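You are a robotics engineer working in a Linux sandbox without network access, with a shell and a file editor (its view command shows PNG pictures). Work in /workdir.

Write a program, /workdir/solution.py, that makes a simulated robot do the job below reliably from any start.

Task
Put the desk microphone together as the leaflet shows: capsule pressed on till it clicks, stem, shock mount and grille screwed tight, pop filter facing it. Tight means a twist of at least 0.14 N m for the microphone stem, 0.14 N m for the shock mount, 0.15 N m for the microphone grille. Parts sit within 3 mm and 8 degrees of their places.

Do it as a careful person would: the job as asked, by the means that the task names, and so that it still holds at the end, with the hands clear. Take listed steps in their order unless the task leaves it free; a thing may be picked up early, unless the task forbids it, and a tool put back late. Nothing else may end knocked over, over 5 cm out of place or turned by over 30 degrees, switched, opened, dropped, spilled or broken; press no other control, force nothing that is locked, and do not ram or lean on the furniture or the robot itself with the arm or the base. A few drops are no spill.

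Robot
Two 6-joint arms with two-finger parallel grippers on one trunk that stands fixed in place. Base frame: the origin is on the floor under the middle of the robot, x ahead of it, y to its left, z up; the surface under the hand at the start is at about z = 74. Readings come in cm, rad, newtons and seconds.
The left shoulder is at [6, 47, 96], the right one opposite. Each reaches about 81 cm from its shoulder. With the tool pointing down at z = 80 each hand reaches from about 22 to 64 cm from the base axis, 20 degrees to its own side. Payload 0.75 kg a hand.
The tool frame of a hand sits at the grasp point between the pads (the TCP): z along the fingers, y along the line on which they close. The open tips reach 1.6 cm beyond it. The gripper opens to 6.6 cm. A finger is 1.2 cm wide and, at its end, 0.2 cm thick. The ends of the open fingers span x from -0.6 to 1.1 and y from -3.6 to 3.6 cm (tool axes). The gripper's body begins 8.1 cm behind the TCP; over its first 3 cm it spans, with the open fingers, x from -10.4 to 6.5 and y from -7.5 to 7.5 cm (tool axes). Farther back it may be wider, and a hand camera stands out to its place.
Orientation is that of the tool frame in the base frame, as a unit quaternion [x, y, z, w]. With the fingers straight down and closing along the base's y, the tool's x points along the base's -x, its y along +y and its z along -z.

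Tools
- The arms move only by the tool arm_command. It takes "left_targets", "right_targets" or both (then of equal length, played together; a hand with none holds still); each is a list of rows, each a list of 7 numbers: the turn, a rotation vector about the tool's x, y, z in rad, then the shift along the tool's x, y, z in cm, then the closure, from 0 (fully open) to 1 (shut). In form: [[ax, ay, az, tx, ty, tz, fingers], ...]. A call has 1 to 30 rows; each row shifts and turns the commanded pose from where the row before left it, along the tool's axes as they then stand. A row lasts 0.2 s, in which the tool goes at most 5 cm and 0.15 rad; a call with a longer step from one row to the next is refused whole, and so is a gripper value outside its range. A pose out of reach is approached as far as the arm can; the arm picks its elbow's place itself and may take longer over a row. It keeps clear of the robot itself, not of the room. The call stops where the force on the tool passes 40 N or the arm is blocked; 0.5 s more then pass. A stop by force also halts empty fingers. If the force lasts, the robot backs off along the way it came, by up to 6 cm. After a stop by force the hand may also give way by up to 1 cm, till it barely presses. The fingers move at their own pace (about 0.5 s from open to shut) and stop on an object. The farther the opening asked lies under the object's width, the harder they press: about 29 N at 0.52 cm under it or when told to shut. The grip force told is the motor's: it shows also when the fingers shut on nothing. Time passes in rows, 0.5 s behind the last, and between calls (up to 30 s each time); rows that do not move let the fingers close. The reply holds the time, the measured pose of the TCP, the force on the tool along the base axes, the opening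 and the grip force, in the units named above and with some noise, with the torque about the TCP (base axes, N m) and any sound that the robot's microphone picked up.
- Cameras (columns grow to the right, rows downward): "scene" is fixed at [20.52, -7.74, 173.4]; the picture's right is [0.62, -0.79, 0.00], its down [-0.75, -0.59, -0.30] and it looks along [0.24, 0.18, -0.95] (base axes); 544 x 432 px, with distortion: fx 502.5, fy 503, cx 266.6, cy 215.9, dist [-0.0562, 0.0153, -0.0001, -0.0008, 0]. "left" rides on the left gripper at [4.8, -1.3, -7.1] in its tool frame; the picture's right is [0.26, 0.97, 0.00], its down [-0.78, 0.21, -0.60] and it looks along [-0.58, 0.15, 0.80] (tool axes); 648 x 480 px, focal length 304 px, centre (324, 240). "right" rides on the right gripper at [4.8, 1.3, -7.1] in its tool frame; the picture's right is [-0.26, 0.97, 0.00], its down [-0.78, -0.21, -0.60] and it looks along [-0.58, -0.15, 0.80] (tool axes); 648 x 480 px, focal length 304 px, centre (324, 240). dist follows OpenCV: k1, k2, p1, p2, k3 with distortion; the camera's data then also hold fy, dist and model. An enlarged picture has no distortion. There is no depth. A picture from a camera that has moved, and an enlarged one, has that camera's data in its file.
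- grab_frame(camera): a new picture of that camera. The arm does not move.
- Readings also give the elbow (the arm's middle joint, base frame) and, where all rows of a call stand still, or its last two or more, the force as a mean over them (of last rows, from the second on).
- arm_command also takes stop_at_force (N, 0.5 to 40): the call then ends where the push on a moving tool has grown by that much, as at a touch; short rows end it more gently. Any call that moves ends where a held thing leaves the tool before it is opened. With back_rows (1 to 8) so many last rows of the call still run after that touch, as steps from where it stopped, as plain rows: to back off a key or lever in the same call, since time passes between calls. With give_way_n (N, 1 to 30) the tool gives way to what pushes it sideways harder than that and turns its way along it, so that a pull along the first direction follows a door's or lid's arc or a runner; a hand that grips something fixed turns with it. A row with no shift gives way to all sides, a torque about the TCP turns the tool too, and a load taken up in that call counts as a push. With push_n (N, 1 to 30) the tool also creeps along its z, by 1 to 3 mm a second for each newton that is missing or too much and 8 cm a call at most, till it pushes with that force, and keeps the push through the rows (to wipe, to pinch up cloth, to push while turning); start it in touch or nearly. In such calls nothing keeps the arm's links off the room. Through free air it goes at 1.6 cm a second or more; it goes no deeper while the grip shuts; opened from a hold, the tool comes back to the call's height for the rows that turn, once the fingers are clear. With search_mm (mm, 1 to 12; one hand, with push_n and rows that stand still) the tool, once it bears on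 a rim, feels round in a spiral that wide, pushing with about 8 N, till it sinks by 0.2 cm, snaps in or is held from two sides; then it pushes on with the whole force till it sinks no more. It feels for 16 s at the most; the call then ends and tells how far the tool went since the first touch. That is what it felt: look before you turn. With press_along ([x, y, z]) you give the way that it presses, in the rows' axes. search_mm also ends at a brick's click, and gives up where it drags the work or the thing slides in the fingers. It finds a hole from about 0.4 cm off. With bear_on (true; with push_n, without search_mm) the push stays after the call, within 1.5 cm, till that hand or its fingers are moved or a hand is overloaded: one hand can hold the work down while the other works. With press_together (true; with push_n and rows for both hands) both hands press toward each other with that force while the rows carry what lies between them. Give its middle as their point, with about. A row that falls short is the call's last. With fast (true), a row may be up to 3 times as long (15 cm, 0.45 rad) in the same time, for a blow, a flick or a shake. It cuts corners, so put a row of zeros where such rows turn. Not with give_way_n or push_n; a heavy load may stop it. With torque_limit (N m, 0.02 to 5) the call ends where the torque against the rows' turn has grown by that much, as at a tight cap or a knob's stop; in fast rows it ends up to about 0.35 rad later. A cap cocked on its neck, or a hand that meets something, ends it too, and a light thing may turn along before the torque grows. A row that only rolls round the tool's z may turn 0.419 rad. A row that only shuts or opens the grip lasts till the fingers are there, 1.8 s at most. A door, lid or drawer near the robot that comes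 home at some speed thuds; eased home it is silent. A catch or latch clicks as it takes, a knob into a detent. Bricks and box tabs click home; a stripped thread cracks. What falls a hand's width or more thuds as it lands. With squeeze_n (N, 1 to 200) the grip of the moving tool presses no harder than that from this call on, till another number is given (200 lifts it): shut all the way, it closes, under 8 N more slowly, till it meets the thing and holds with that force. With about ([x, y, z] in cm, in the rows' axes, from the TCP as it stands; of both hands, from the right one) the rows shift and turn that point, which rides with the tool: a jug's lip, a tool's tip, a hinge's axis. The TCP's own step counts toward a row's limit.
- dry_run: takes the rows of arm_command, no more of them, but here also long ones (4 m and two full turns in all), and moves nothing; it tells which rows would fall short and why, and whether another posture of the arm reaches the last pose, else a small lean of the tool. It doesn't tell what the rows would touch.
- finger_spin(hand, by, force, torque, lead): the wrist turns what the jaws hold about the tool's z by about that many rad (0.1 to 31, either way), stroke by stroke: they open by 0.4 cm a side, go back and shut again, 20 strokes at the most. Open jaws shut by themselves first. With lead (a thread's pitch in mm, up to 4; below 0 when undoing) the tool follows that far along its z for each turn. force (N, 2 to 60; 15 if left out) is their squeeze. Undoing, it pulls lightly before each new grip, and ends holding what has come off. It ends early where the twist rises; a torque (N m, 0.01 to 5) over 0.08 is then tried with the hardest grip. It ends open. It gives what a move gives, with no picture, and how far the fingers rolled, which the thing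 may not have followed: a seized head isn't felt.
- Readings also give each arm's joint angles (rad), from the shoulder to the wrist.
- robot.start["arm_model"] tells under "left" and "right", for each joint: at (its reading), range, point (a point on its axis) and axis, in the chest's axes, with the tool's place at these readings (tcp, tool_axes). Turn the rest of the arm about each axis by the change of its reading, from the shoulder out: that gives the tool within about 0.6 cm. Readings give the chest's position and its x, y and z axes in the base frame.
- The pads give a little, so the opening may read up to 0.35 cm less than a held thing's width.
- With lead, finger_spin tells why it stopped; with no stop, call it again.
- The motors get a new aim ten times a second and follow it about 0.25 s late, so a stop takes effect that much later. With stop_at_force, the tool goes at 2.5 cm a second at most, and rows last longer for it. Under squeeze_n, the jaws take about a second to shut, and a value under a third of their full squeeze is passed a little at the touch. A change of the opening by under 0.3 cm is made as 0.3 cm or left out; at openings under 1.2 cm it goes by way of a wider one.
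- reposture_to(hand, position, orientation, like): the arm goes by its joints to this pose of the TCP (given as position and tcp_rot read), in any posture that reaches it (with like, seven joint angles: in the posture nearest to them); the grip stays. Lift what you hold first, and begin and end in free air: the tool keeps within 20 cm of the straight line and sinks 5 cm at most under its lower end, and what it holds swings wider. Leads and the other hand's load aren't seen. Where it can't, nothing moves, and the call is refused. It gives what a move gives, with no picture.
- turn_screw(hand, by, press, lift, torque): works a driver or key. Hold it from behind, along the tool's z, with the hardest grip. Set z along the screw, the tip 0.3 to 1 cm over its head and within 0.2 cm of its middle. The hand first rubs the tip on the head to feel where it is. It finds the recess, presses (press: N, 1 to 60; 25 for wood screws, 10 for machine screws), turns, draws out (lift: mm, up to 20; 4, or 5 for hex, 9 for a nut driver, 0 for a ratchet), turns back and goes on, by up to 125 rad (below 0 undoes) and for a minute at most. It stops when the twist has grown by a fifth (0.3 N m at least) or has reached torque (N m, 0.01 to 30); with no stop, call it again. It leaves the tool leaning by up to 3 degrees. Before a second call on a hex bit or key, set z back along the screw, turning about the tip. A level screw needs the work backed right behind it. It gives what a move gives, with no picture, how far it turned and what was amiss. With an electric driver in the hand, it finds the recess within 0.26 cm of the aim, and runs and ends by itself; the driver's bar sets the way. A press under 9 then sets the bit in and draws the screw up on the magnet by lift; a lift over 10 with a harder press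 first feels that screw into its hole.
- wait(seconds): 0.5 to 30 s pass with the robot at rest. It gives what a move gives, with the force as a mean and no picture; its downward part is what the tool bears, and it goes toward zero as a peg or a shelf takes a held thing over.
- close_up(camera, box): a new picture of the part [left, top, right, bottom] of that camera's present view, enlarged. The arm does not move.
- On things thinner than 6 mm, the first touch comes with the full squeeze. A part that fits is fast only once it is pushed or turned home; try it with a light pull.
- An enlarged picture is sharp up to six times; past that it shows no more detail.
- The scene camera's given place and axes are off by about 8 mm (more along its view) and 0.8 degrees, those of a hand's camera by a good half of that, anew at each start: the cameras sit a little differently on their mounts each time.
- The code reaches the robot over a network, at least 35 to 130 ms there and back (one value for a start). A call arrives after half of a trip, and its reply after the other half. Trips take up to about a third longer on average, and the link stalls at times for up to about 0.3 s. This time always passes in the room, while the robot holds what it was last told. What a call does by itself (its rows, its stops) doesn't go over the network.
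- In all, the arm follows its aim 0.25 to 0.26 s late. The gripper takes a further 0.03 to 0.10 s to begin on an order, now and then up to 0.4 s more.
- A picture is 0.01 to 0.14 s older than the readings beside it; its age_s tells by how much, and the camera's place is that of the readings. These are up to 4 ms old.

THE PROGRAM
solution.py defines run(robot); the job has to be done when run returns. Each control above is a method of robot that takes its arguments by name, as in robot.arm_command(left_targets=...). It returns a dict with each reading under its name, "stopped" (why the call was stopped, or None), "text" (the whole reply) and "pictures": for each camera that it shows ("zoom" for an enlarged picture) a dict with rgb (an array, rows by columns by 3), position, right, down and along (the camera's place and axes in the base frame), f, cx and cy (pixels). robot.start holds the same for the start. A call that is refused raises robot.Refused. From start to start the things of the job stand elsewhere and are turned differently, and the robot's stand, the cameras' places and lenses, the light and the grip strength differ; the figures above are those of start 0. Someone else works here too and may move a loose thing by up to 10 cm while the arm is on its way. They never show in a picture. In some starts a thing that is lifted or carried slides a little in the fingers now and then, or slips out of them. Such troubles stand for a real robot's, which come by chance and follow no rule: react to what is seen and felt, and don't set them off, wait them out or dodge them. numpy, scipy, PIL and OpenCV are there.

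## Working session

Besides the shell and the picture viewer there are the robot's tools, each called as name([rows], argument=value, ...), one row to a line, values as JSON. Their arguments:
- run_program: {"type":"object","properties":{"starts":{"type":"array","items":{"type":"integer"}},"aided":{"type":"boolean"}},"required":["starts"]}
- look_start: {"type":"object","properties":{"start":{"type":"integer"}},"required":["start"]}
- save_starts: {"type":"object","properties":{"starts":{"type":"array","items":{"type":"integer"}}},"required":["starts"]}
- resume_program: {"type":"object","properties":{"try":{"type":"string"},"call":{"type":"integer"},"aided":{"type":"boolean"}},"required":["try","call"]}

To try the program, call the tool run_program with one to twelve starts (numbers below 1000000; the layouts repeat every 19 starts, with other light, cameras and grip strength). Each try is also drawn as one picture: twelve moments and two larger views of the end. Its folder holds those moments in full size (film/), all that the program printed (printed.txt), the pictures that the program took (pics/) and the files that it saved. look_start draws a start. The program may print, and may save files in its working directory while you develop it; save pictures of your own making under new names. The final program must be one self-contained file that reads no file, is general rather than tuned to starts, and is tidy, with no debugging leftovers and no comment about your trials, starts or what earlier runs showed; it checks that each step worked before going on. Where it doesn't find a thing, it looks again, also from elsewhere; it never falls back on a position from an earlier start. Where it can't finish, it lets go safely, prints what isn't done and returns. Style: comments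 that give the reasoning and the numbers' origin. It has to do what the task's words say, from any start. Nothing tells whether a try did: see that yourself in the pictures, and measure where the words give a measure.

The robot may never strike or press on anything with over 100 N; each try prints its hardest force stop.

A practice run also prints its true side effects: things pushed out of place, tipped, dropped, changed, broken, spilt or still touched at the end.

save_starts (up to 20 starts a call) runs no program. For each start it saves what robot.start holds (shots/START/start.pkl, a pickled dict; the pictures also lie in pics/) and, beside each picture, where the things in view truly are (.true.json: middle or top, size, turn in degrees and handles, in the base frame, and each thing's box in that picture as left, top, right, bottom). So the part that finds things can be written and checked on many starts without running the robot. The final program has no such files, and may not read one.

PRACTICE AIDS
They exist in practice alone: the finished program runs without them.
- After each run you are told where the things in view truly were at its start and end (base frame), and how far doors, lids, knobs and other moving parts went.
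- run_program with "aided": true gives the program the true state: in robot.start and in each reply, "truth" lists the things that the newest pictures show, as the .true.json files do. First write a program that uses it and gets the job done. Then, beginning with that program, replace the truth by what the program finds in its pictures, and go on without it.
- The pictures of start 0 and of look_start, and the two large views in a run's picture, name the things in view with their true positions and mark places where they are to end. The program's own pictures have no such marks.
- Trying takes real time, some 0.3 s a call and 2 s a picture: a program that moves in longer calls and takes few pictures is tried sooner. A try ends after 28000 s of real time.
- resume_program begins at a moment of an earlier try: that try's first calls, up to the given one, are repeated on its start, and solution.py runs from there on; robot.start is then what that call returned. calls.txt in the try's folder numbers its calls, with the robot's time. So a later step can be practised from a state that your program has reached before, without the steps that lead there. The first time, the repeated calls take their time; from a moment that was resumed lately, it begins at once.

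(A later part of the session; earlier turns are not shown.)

```bash
cd /workdir; wc -l src/*.py; cat src/a_head.py src/b_shapes.py src/c_vision.py
```

```text
   102 src/a_head.py
   173 src/b_shapes.py
   318 src/c_vision.py
   297 src/d_arm.py
   214 src/e_cell.py
   310 src/f_plan.py
   157 src/g_hand.py
    92 src/gather.py
   260 src/h_join.py
   196 src/i_job.py
  2119 total
"""Put the desk microphone together, in the leaflet's order.

The scene camera finds the parts. Each arm then calibrates itself on pictures of the base, because its
readings are off by degrees and the joints take a part from about 0.15 cm only. The base is slid to where
the right hand can stand upright over it. Each part is then fetched, measured in the fingers, felt onto
its seat, screwed or pressed home, and looked at again.

Units: cm, rad, N. A pose is a 4 x 4 matrix in the base frame.
"""
import collections
import contextlib
import copy
import itertools
import math

import cv2
import numpy as np
from scipy.ndimage import binary_erosion, distance_transform_edt
from scipy.optimize import least_squares
from scipy.spatial import ConvexHull, KDTree
from scipy.spatial.transform import Rotation

TABLE = 74.0
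X, Y, UP = np.eye(3)
DEG = np.pi / 180


class Trouble(Exception):
    """A step did not go as planned; the caller looks again and retries."""


class Missed(Trouble):
    """The fingers have not got hold of a part that was seen."""


class Askew(Trouble):
    """A part sits badly on its seat or in the fingers; it is known where it is, and can be taken anew."""


# ---------------------------------------------------------------- poses

def shift(vector):
    T = np.eye(4)
    T[:3, 3] = vector
    return T


def turn(vector):
    T = np.eye(4)
    T[:3, :3] = cv2.Rodrigues(np.asarray(vector, float))[0]
    return T


def inverse(T):
    return np.linalg.inv(T)


def apply(T, points):
    return np.asarray(points, float) @ T[:3, :3].T + T[:3, 3]


def placed(T, position):
    """The orientation of T at another position."""
    return shift(position - T[:3, 3]) @ T


def difference(A, B):
    """Turn (about A's origin) and shift that take pose A to pose B, in base axes."""
    return np.r_[Rotation.from_matrix(B[:3, :3] @ A[:3, :3].T).as_rotvec(), B[:3, 3] - A[:3, 3]]


def nudged(T, change):
    """The reverse of difference."""
    return placed(turn(change[:3]) @ T, T[:3, 3] + change[3:])


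def aligning(a, b):
    """The least turn that takes direction a to direction b."""
    axis = np.cross(a, b)
    return turn(axis / (norm(axis) + 1e-12) * np.arctan2(norm(axis), a @ b))


def norm(vectors):
    return np.sqrt(np.einsum("...i,...i", vectors, vectors))


def bearing(vector):
    return np.arctan2(vector[..., 1], vector[..., 0])


def wrapped(angle, period=2 * np.pi):
    return (angle + period / 2) % period - period / 2


def hand_pose(heading, lean=0.0):
    """Fingers down with the tool's -x along heading, then leaning toward it (which lowers the camera)."""
    return turn(UP * heading) @ turn(Y * (np.pi - lean))


def grid(xs, ys):
    return np.stack(np.meshgrid(xs, ys, [0.0], indexing="ij"), -1).reshape(-1, 3)


# ---------------------------------------------------------------- shapes

class Solid:
    """A convex piece of a thing, with what is needed to draw its edges and to hide others."""

    def __init__(self, corners):
        self.corners = np.asarray(corners, float)
        self.centre = self.corners.mean(0)
        self.radius = norm(self.corners - self.centre).max()
        hull = ConvexHull(self.corners)
        planes = hull.equations
        self.planes = np.unique(planes.round(5), axis=0)
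        face, side = np.nonzero(hull.neighbors > np.arange(len(planes))[:, None])
        faces = planes[np.c_[face, hull.neighbors[face, side]]]
        ends = hull.simplices[face[:, None], (side[:, None] + [1, 2]) % 3]
        bend = (faces[:, 0, :3] * faces[:, 1, :3]).sum(1)
        real = bend < 0.99999
        self.edges, self.faces = self.corners[ends[real]], faces[real]
        self.sharp = bend[real] < 0.8  # flatter bends are facets of a round face and don't show

    def moved(self, T):
        return Solid(apply(T, self.corners))

    def distance(self, points):
        """How far outside the points lie, at the least."""
        return (np.inner(self.planes[:, :3], points).T + self.planes[:, 3]).T.max(0)

    def skin(self):
        """Points all over the surface, at most 1 cm apart."""
        ticks = [np.linspace(a, b, int(b - a) + 2) for a, b in zip(self.corners.min(0), self.corners.max(0))]
        points = np.array(list(itertools.product(*ticks)))
        points = np.r_[self.corners, points[abs(self.distance(points) + 0.45) < 0.5]]
        return points[np.unique((points / 0.7).round(), axis=0, return_index=True)[1]]

    def hides(self, eye, points):
        """Which points lie behind this solid; it is shrunk a little so as not to hide its own edges."""
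        normals, offsets = self.planes[:, :3], self.planes[:, 3] + 0.02
        a, b = normals @ eye + offsets, points @ normals.T + offsets
        crossing = a / (a - b + 1e-12)
        enters = np.where((a > 0) & (b < 0), crossing, 0).max(1)
        leaves = np.where((a < 0) & (b > 0), crossing, 1).min(1)
        return ~((a > 0) & (b >= 0)).any(1) & (enters < leaves)


def lathe(profile, y=0.0):
    angles = np.arange(32) * np.pi / 16
    return Solid([(r * np.cos(a), y + r * np.sin(a), z) for r, z in profile for a in angles])


def rod(radius, low, high, y=0.0):
    return lathe([(radius, low), (radius, high)], y)


def dome(radius, low, high):
    return [(0.3 + (radius - 0.3) * np.cos(a), low + (high - low) * np.sin(a)) for a in np.linspace(0, np.pi / 2, 7)]


def slab(half_x, half_y, levels, radius=0.0, y=0.0):
    """A block with upright edges rounded to radius; each level is (inset, height)."""
    return Solid([(sx * (half_x - radius - inset + radius * np.cos(a)),
                   y + sy * (half_y - radius - inset + radius * np.sin(a)), z)
                  for inset, z in levels for a in np.linspace(0, np.pi / 2, 7) for sx in (-1, 1) for sy in (-1, 1)])


def square_peg(low, high, y=0.0):
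    return slab(0.4, 0.4, [(0, low), (0, high - 0.2), (0.1, high)], y=y)


def disc(radius, half):
    angles = np.arange(48) * np.pi / 24
    return Solid([(radius * np.cos(a), y, 6 + radius * np.sin(a)) for a in angles for y in (-half, half)])


def outline(solids, eye, spacing):
    """Points along the edges that show from eye, and the edges' directions there."""
    points, directions = [], []
    for solid in solids:
        front = solid.faces[..., :3] @ eye + solid.faces[..., 3] > 0
        edges = solid.edges[(front[:, 0] != front[:, 1]) | (solid.sharp & front.all(1))]
        spans = edges[:, 1] - edges[:, 0]
        run = np.r_[0, np.cumsum(norm(spans))]
        at = np.arange(spacing / 2, run[-1], spacing)
        k = np.searchsorted(run, at) - 1
        directions.append(spans[k] / norm(spans[k])[:, None])
        points.append(edges[k, 0] + directions[-1] * (at - run[k])[:, None])
    points, directions = np.concatenate(points), np.concatenate(directions)
    seen = ~np.any([solid.hides(eye, points) for solid in solids], 0)
    return points[seen], directions[seen]


def hidden(eye, points, pieces):
    """Which points lie behind any of these solids, each with its pose."""
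    behind, rays = np.zeros(len(points), bool), points - eye
    rays /= norm(rays)[:, None]
    for solid, T in pieces:
        towards = apply(T, solid.centre) - eye
        close = towards @ towards - (rays @ towards) ** 2 < solid.radius ** 2
        if close.any():
            back = inverse(T)
            behind[close] |= solid.hides(apply(back, eye), apply(back, points[close]))
    return behind


# All sizes were fitted to the edges in hand-camera pictures. A part's origin is the middle of its underside.
STUD = np.array([0, 1.65, 0])  # the microphone's axis on the base
PEG = np.array([0, -4.98, 0])  # the post's axis on the base
SHAPES = {
    "base": [slab(5.47, 7.13, [(0, 0.07), (0, 1.06), (0.04, 1.14), (0.12, 1.18)], 2.18),
             lathe([(1.79, 1.18), (1.39, 2.03)], STUD[1]),
             lathe([(0.33, 2.03), (0.33, 3.0), (0.26, 3.1)], STUD[1]), square_peg(1.18, 2.7, PEG[1])],
    "stem": [rod(1.35, 0.03, 1.28), rod(0.91, 1.28, 3.65), lathe([(0.35, 3.65), (0.35, 4.45), (0.28, 4.55)])],
    "mount": [rod(1.63, 0.07, 1.37), lathe([(2.45, 1.37), (2.77, 2.4), (2.77, 3.2), (2.45, 4.33)]),
              rod(2.13, 4.33, 4.335)],
    "body": [rod(2.1, 0.07, 5.49), rod(2.1, 5.49, 5.92), rod(2.1, 5.92, 7.74),
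             lathe([(1.73, 7.74), (1.73, 8.18), (1.62, 8.38)]), lathe([(0.27, 8.38), (0.27, 8.87), (0.19, 9.07)])],
    "capsule": [lathe([(1.05, 0.07), (1.05, 1.54), (0.89, 1.83)]), rod(0.75, 1.83, 1.835)],
    "grille": [lathe([(2.1, 0.07)] + dome(2.1, 3.17, 4.46))],
    "foam": [lathe([(2.83, 0.07)] + dome(2.83, 3.86, 5.73))],
    "post": [slab(0.88, 0.88, [(0, 0.04), (0, 2.13)]), rod(0.58, 2.13, 9.81), rod(0.78, 9.81, 10.19), square_peg(10.19, 11.67)],
    "filter": [slab(0.87, 0.87, [(0, 0.04), (0, 2.01)]), disc(3.97, 0.39), disc(3.48, 0.395)],
    "board": [slab(8, 3, [(0, 0.07), (0, 1.08)])],
}

# At first the post and the filter stand on the board's pegs; the three are looked for as one shape.
RACKED = {"board": np.eye(4), "post": shift([-5, 0, 1.25]), "filter": shift([3.5, 0, 1.25])}
SHAPES["rack"] = [solid.moved(T) for name, T in RACKED.items() for solid in SHAPES[name]]
CORNERS = {name: np.concatenate([solid.corners for solid in solids]) for name, solids in SHAPES.items()}
HEIGHT = {name: corners[:, 2].max() for name, corners in CORNERS.items()}
RADIUS = {name: norm(corners[:, :2]).max() for name, corners in CORNERS.items()}
SKIN = {name: np.concatenate([solid.skin() for solid in solids]) for name, solids in SHAPES.items()}
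ROUND = ("stem", "mount", "body", "capsule", "grille", "foam")
CUPS = ("mount", "capsule", "grille", "foam")  # these can also stand on their heads

# Each part's median brightness, blueness and redness (logs of ratios to the table's), and how much they
# vary. The body's polished top turns white where it mirrors the lamp; the mount's sides mirror the table.
TINTS = {"base": (-0.7, 0.39, -0.13), "rack": (-0.65, -0.05, 0.05), "board": (-0.5, -0.1, 0.08),
         "stem": (-0.3, 0.23, -0.08),
         "mount": (-1.35, 0.22, -0.06), "body": (-0.1, 0.0, -0.03), "capsule": (-0.75, -0.25, 0.01),
         "grille": (-0.4, 0.25, -0.08), "foam": (-0.5, 1.28, -0.5), "post": (-0.85, 0.0, 0.02), "filter": (-1.0, 0.25, -0.08)}
TINT_SPREAD = {name: (0.6, 0.28, 0.1) if name in ("body", "mount") else (0.35, 0.2, 0.08) for name in TINTS}

# One finger, from its pad outward (y), as four cross-sections from the tip to the gripper's body.
FINGER = np.array([[(x, y, z) for x in xs for y in (-0.08, back)] for xs, back, z in (
    ((0, 1.2), 0.2, 1.6), ((-0.55, 1.9), 0.9, -1.5), ((-1.0, 2.6), 2.0, -3.7), ((-1.8, 2.6), 2.4, -8))])
FINGERS = [(side, Solid(FINGER[k:k + 2].reshape(-1, 3) * [1, side, 1])) for side in (-1, 1) for k in range(3)]
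# The lines that outline an open finger in its hand's pictures: the tip, the pad's far edge and the back.
FINGER_LINES = np.array([[(0.2, 3.23, 1.56), (0.9, 3.23, 1.56)], [(0.05, 3.23, 1.4), (-0.4, 3.23, -1.05)],
                         [(1.21, 2.95, 1.4), (1.74, 3.84, -1.05)]])
# The gripper's rail, camera and motor block, from the robot's description and from pictures of it.
GRIPPER = [Solid(list(itertools.product(*spans))) for spans in (
    ((-2.8, 2.8), (-7.5, 7.5), (-11.5, -8.1)), ((2.8, 6.8), (-3, 3), (-12, -6.8)), ((-10.4, 2.8), (-3.5, 3.5), (-15, -10.2)))]
GRIPPER_SKIN = np.concatenate([np.linspace(*solid.edges.swapaxes(0, 1), 6).reshape(-1, 3) for solid in GRIPPER])


def finger_pieces(tool, gap):
    """The solids of a hand's fingers, each with its pose."""
    return [(solid, tool @ shift(Y * side * gap / 2)) for side, solid in FINGERS]


def middle(name, T):
    return apply(T, UP * HEIGHT[name] / 2)


def resting(name, spot, heading=0.0, tilt=0.0):
    """The part's pose on the table with its middle over spot, its axis tipped toward heading."""
    T = turn(UP * heading) @ turn(Y * tilt) @ turn(UP * np.pi / 2 * (name == "filter"))  # the filter falls on its face
    return shift(np.r_[spot[:2] - middle(name, T)[:2], TABLE + 0.07 - apply(T, CORNERS[name])[:, 2].min()]) @ T


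def levelled(name, T):
    """The pose of a standing part, set exactly upright on the table."""
    return shift(np.r_[middle(name, T)[:2], TABLE]) @ turn(UP * bearing(T[:, 0]))

# ---------------------------------------------------------------- pictures

DESK = grid(np.arange(26, 66, 2), np.arange(-44, 30, 2)) + UP * TABLE  # mostly bare table


def camera_pose(data):
    T = shift(data["position"])
    T[:3, :3] = Rotation.from_matrix(np.c_[data["right"], data["down"], data["along"]]).as_matrix()
    return T


def dimness(colours):
    """A gain that lifts edges on dark parts to about the strength of those on bright ones."""
    return 8 / np.sqrt(colours.mean(-1) + 4)


def facings(normals):
    """Which of eight directions each edge faces."""
    return np.round(bearing(normals) * 8 / np.pi).astype(int) % 8


class Picture:
    """A pinhole picture, its camera's pose, and the solids (with their poses) known to be in the way."""

    def __init__(self, data, pose, blockers=()):
        self.pose, self.blockers = pose, list(blockers)
        self.focal, self.centre = data["f"], np.array([data["cx"], data["cy"]])
        self.size = np.array(data["rgb"].shape[1::-1])
        self.smooth = cv2.GaussianBlur(data["rgb"].astype("f4"), (0, 0), 1.0)

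        # The strength of the edges that face each of eight directions, capped so that all clear ones count alike.
        across, down = (cv2.Sobel(self.smooth, -1, *order) / 8 for order in ((1, 0), (0, 1)))
        gain = dimness(self.smooth)
        along = [norm(across * math.cos(k * np.pi / 8) + down * math.sin(k * np.pi / 8)) * gain for k in range(8)]
        levels = (np.clip((along[k] - 0.7 * along[k - 4] - 1) * 64, 0, 255).astype(np.uint8) for k in range(8))
        self.facing = np.array([cv2.dilate(level, None) for level in levels])

        # Each pixel's brightness, blueness and redness, as logs of ratios to the table's colour.
        logs, pixels = np.log(self.smooth + 4), self.project(DESK)
        seen = self.sees(DESK)
        table = np.median(self.lookup(logs, pixels[seen]) if seen.any() else logs.reshape(-1, 3), 0)
        self.tints = (logs - table) @ np.array([[1 / 3, -1, 1], [1 / 3, 0, -1], [1 / 3, 1, 0]], "f4")
        self.bare = (abs(self.tints - [-0.15, -0.02, 0]) < [0.5, 0.13, 0.065]).all(-1)  # the table, lit or shaded
        self.scenery = np.zeros_like(self.bare)  # what is known to show none of the parts

    @property
    def eye(self):
        return self.pose[:3, 3]

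    def project(self, points):
        local = (points - self.eye) @ self.pose[:3, :3]
        return self.focal * local[..., :2] / np.maximum(local[..., 2:], 0.1) + self.centre

    def ray(self, pixel):
        return self.pose[:3, :3] @ np.r_[(pixel - self.centre) / self.focal, 1]

    def onto(self, pixel, height):
        """The point at that height which the pixel shows (a far one if it looks upward)."""
        ray = self.ray(pixel)
        return self.eye + ray * (height - self.eye[2]) / min(ray[2], -1e-3)

    def scale(self, point):
        """Pixels per cm at that point."""
        return self.focal / norm(point - self.eye)

    def inside(self, pixels, border=3):
        return ((pixels > border) & (pixels < self.size - 1 - border)).all(-1)

    def lookup(self, image, pixels):
        pixels = np.clip(pixels + 0.5, 0, self.size - 1).astype(int)
        return image[pixels[..., 1], pixels[..., 0]]

    def sees(self, points):
        return self.inside(self.project(points)) & ~hidden(self.eye, points, self.blockers)

    def behind(self, pieces):
        """The same picture, with these solids in the way too."""
        other = copy.copy(self)
        other.blockers = self.blockers + pieces
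        return other

    def shows(self, name, T):
        """Whether most of the part would be in view at that pose."""
        points = apply(T, SKIN[name][::len(SKIN[name]) // 20])
        return self.sees(points).mean() > 0.6

    def mask(self, pieces):
        """The pixels covered by these solids, each with its pose."""
        mask = np.zeros(self.size[::-1], np.uint8)
        for solid, T in pieces:
            corners = apply(T, solid.corners)
            if ((corners - self.eye) @ self.pose[:3, 2]).max() > 1:
                cv2.fillConvexPoly(mask, cv2.convexHull(self.project(corners).round().astype("i4")), 1)
        return mask

    def outline(self, solids, T, spacing):
        """The visible edge points of a shape at pose T, their pixels and the edges' normals in the picture."""
        points, directions = outline(solids, apply(inverse(T), self.eye), spacing)
        points = apply(T, points)
        pixels = self.project(points)
        along = self.project(points + 0.01 * directions @ T[:3, :3].T) - pixels
        normals = along[:, ::-1] * [1, -1] / (norm(along)[:, None] + 1e-9)
        seen = np.flatnonzero(self.sees(points))
        cells = (pixels[seen] / (0.7 * spacing * self.scale(T[:3, 3]))).round() @ [1, 10000]
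        seen = np.sort(seen[np.unique(cells, return_index=True)[1]])  # edges that fall on one another count once
        return points[seen], pixels[seen], normals[seen]

    def match(self, pixels, normals, radius):
        """The best mean strength of edges along an outline moved by up to radius (px), and that move."""
        width = 2 * int(radius) + 1
        scores = sum(cv2.getRectSubPix(self.facing[way], (width, width), pixel, patchType=cv2.CV_32F)
                     for way, pixel in zip(facings(normals), pixels.round()))
        _, score, _, where = cv2.minMaxLoc(scores)
        return score / 255 / len(pixels), np.array(where) - width // 2

    def edges(self, pixels, normals, spread):
        """How far along each normal (px) the likeliest edge lies, and a weight from its strength."""
        reach = int(3 * spread) + 2
        steps = np.arange(-reach - 1, reach + 2)
        line = pixels[:, None] + normals[:, None] * steps[:, None]
        aside = (normals[:, ::-1] * [1, -1])[:, None]
        profile = sum(cv2.remap(self.smooth, (line + k * aside).astype("f4"), None, cv2.INTER_LINEAR,
                                borderMode=cv2.BORDER_REPLICATE) for k in (-1.5, 0, 1.5)) / 3
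        slope = norm(profile[:, 2:] - profile[:, :-2]) / 2
        before, here, after = slope[:, :-2], slope[:, 1:-1], slope[:, 2:]
        strength = here * dimness(profile[:, 2:-2])
        peaks = (here >= after) & (here > before) & (strength > 1.5)  # the grain stays under 1.5
        merit = peaks * np.sqrt(strength) * np.exp(-0.5 * (steps[2:-2] / spread) ** 2)
        best = np.arange(len(pixels)), merit.argmax(1)
        a, b, c = before[best], here[best], after[best]
        found = merit[best] > 0.3
        offsets = steps[2:-2][best[1]] + 0.5 * (a - c) / (a - 2 * b + c - 1e-9)
        return np.where(found, offsets, 0), found * np.minimum(strength[best] / 8, 1)


class Fit:
    """The pose near a guess at which a shape's edges lie best on a picture's.

    sigma tells how far the guess may be off: three turns about the axes of frame, then three shifts along them.
    The search begins at start, and looks for edges as far as reach (cm) at first. length is that of the visible
    outline, quality the share of it that ends on an edge, merit the same less a toll for straying from the guess,
    and information the inverse covariance that the picture gives.
    """

    def __init__(self, picture, solids, guess, sigma, reach=0.4, frame=None, start=None):
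        frame = shift(guess[:3, 3]) if frame is None else frame
        to_frame = np.kron(np.eye(2), frame[:3, :3].T)
        to_frame[3:, :3] = frame[:3, :3].T @ np.cross(np.eye(3), (frame - guess)[:3, 3]).T
        prior = to_frame.T @ np.diag(1 / np.square(sigma)) @ to_frame
        scale = picture.scale(guess[:3, 3])
        self.pose, self.information = guess if start is None else start, np.zeros((6, 6))
        self.quality = self.merit = self.length = 0.0
        close = max(1, 0.05 * scale)  # the shapes are good to about 0.05 cm
        for spread in np.geomspace(max(reach * scale, 2), 1.5 * close, 7):
            points, pixels, normals = picture.outline(solids, self.pose, 4 / scale)
            self.length = len(points) * 4 / scale
            if len(points) < 10:
                return
            offsets, strengths = picture.edges(pixels, normals, spread)
            motions = [np.cross(axis, points - self.pose[:3, 3]) for axis in np.eye(3)] + list(np.eye(3))
            J = np.array([((picture.project(points + 1e-3 * m) - pixels) * normals).sum(1) / 1e-3 for m in motions]).T
            change, gone = np.zeros(6), difference(guess, self.pose)
            for _ in range(4):
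                misses = offsets - J @ change
                weights = strengths / (1 + (2 * misses / spread) ** 2) ** 2 / spread ** 2
                self.information = J.T @ (J * weights[:, None])
                change = np.linalg.solve(self.information + prior, J.T @ (weights * offsets) - prior @ gone)
            self.pose = nudged(self.pose, change)
        self.quality = np.mean((abs(misses) < close) & (strengths > 0.2))
        self.merit = self.quality - 0.005 * gone @ prior @ gone


DRAWS = np.random.default_rng(0).normal(size=(20, 1000, 6))


def best_fit(picture, solids, guess, sigma, frame=None):
    """A single fit may cling to a shadow, or to the wrong one of two close edges. So poses are drawn from all
    over the guess's range, and fits are begun at the 24 distinct ones whose outlines lie most on edges."""
    frame = shift(guess[:3, 3]) if frame is None else frame
    best = Fit(picture, solids, guess, sigma, 0.2, frame)
    points, _, normals = picture.outline(solids, guess, 3 / picture.scale(guess[:3, 3]))
    if len(points) < 20:
        return best
    some = np.linspace(0, len(points) - 1, 100).astype(int)
    points, ways = apply(inverse(frame), points[some]), facings(normals[some])
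    moves, scores = np.zeros((*DRAWS.shape[:2], 4, 4)) + np.eye(4), []
    for draws, M in zip(1.2 * DRAWS, moves):
        M[:, :3] = np.dstack([Rotation.from_rotvec(draws[:, :3] * sigma[:3]).as_matrix(), draws[:, 3:] * sigma[3:]])
        pixels = picture.project(np.c_[points, np.ones(100)] @ (frame @ M)[:, :3].transpose(0, 2, 1))
        x, y = np.clip(pixels + 0.5, 0, picture.size - 1).astype(int).T
        scores.append(picture.facing[ways[:, None], y, x].mean(0) / 255 - 0.005 * np.square(draws).sum(1))
    moves = moves.reshape(-1, 4, 4)[np.argsort(-np.ravel(scores))[:1000]]
    places = np.array([apply(M, points[::20]) for M in moves])
    for _ in range(24):
        if len(moves):
            fit = Fit(picture, solids, guess, sigma, 0.12, frame, frame @ moves[0] @ inverse(frame) @ guess)
            best = max(best, fit, key=lambda fit: fit.merit)
            distinct = norm(places - places[0]).max(1) > 0.1 + 0.3 * min(sigma[3], 0.7)
            moves, places = moves[distinct], places[distinct]
    return best


def sighted(picture, solids, guess, span):
    """The guess, swung about the camera to where the shape's outline matches best within span (rad).

    This is for a camera whose aim is not yet known: its error moves and rolls the whole picture.
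    """
    _, pixels, normals = picture.outline(solids, guess, 6 / picture.scale(guess[:3, 3]))
    if len(pixels) < 20:
        return guess
    centre = pixels.mean(0)
    _, move, roll = max(((*picture.match((pixels - centre) @ about(2, roll)[:2, :2].T * size + centre, normals,
                                         span * picture.focal), roll)
                         for roll in np.linspace(-span / 2, span / 2, 2 * int(span / 0.06) + 1)
                         for size in np.linspace(0.94, 1.06, 7)), key=lambda match: match[0])
    ray = picture.ray(centre) / norm(picture.ray(centre))
    swing = aligning(ray, picture.ray(centre + move)) @ turn(ray * roll)
    return shift(picture.eye) @ swing @ shift(-picture.eye) @ guess


def best_match(picture, name, guess, radius):
    """How well the part's outline matches at best when shifted level by up to radius, and the pose there."""
    centre = middle(name, guess)
    _, pixels, normals = picture.outline(SHAPES[name], guess, HEIGHT[name] ** 0.5 / 5)
    if len(pixels) < 20:
        return 0, guess
    score, move = picture.match(pixels, normals, radius * picture.scale(centre))
    return score, shift(picture.onto(picture.project(centre) + move, centre[2]) - centre) @ guess


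def likeness(picture, name, fit):
    """The fit's quality, lowered where the colour is wrong or there is no table round it (as in the leaflet)."""
    mask = picture.mask([(solid, fit.pose) for solid in SHAPES[name]])
    clear = picture.mask(picture.blockers) == 0
    inner = (cv2.erode(mask, None) > 0) & clear
    around = (cv2.dilate(mask, None, iterations=int(picture.scale(fit.pose[:3, 3]))) > mask) & clear
    if not inner.any() or not around.any():
        return 0
    wrong = norm((np.median(picture.tints[inner], 0) - TINTS[name]) / TINT_SPREAD[name])
    return fit.quality * np.exp(-(wrong / 2.5) ** 2) * min(1, 0.5 + picture.bare[around].mean())


def refined(picture, name, guess, tilting=0.01):
    """The likeness and the pose of the part, fitted from a close guess."""
    fit = Fit(picture, SHAPES[name], guess, [tilting, tilting, 0.15, 0.5, 0.5, 0.15 + 2 * tilting])
    return likeness(picture, name, fit), fit.pose


def candidates(picture, name, stances, unexplained):
    """Poses at which the part may be, anywhere in the picture, in any of its stances (heading and tilt).

    The picture is searched in tiles of 4 degrees, within which the outline hardly changes.
    """
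    tile, matches, fits = picture.focal / 14, [], []
    room = distance_transform_edt(~unexplained)
    for pixel in grid(*(np.arange(tile / 2, size, tile) for size in picture.size))[:, :2]:
        spot = picture.onto(pixel, TABLE + HEIGHT[name] / 3)
        if picture.lookup(room, pixel) < 0.7 * tile and 16 < spot[0] < 78 and abs(spot[1]) < 46:
            matches += [best_match(picture, name, resting(name, spot, *stance), 0.7 * tile / picture.scale(spot))
                        for stance in stances]
    for _, T in sorted(matches, key=lambda match: -match[0]):
        if len(fits) < 12 and all(norm(difference(T, other) * [3, 3, 3, 1, 1, 1]) > 1.5 for other in fits):
            fits.append(T)
    return [T for _, T in sorted((refined(picture, name, T) for T in fits), key=lambda found: -found[0])[:5]]


class Calibration:
    """Sightings of the base and of the fingers by the hand cameras, and the arms' errors that explain them."""

    # Expected sizes: the readings are "2 to 6 degrees" off, the cameras half a degree and half a cm.
    SIGMA = np.r_[0.03, 0.012, 0.015, 0.05, 0.03, 0.05, [0.01] * 3, [0.5] * 3]

    def __init__(self, arms, guess):
        self.arms, self.guess, self.sightings, self.fingers = arms, guess, [], {}
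        self.change = np.zeros(3)  # how the base is turned and shifted on the table, from the guess

    def base(self, change=None):
        return nudged(self.guess, np.r_[0, 0, self.change if change is None else change, 0])

    def add_base(self, arm, picture, fit):
        axes = np.kron(np.eye(2), picture.pose[:3, :3])
        # Play in the joints adds about 0.1 degree and 0.1 cm to what the picture leaves open.
        covariance = np.linalg.inv(axes.T @ fit.information @ axes) + np.diag([0.002 ** 2] * 3 + [0.1 ** 2] * 3)
        self.sightings.append((self.arms.index(arm), arm.q - arm.errors[:6], inverse(picture.pose) @ fit.pose,
                               np.linalg.inv(np.linalg.cholesky(covariance))))
        self.solve()

    def add_fingers(self, arm, pictures):
        """In the median of pictures from many poses only the fingers stay sharp."""
        picture = copy.copy(pictures[0])
        picture.smooth = np.median([p.smooth for p in pictures], 0)
        lines = np.r_[FINGER_LINES, FINGER_LINES * [1, -1, 1]]
        points = np.linspace(lines[:, 0], lines[:, 1], 10)
        for spread in (8, 5, 3, 2):
            picture.pose = arm.on_mount(arm.errors)
            pixels = picture.project(points)
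            along = np.gradient(pixels, axis=0).reshape(-1, 2)
            pixels, normals = pixels.reshape(-1, 2), along[:, ::-1] * [1, -1] / norm(along)[:, None]
            offsets, strengths = picture.edges(pixels, normals, spread)
            self.fingers[self.arms.index(arm)] = (picture, points.reshape(-1, 3), pixels + normals * offsets[:, None],
                                                  normals * strengths[:, None] / spread)
            self.solve()

    def solve(self):
        x = least_squares(self.misfit, np.r_[self.arms[0].errors, self.arms[1].errors, self.change],
                          loss="soft_l1", f_scale=2, x_scale="jac", ftol=1e-4).x
        self.arms[0].errors, self.arms[1].errors, self.change = x[:12], x[12:24], x[24:]

    def misfit(self, x):
        errors, base = x[:24].reshape(2, 12), self.base(x[24:])
        mounts = [arm.on_mount(own) for arm, own in zip(self.arms, errors)]
        misses = [weight @ difference(seen, inverse(self.arms[k].chain.tool(q + errors[k, :6]) @ mounts[k]) @ base)
                  for k, q, seen, weight in self.sightings]
        for k, (picture, points, pixels, normals) in self.fingers.items():
            picture.pose = mounts[k]
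            misses.append(((picture.project(points) - pixels) * normals).sum(1))
        return np.concatenate([*misses, (errors / self.SIGMA).ravel(), x[24:] / [0.03, 1.5, 1.5]])
```

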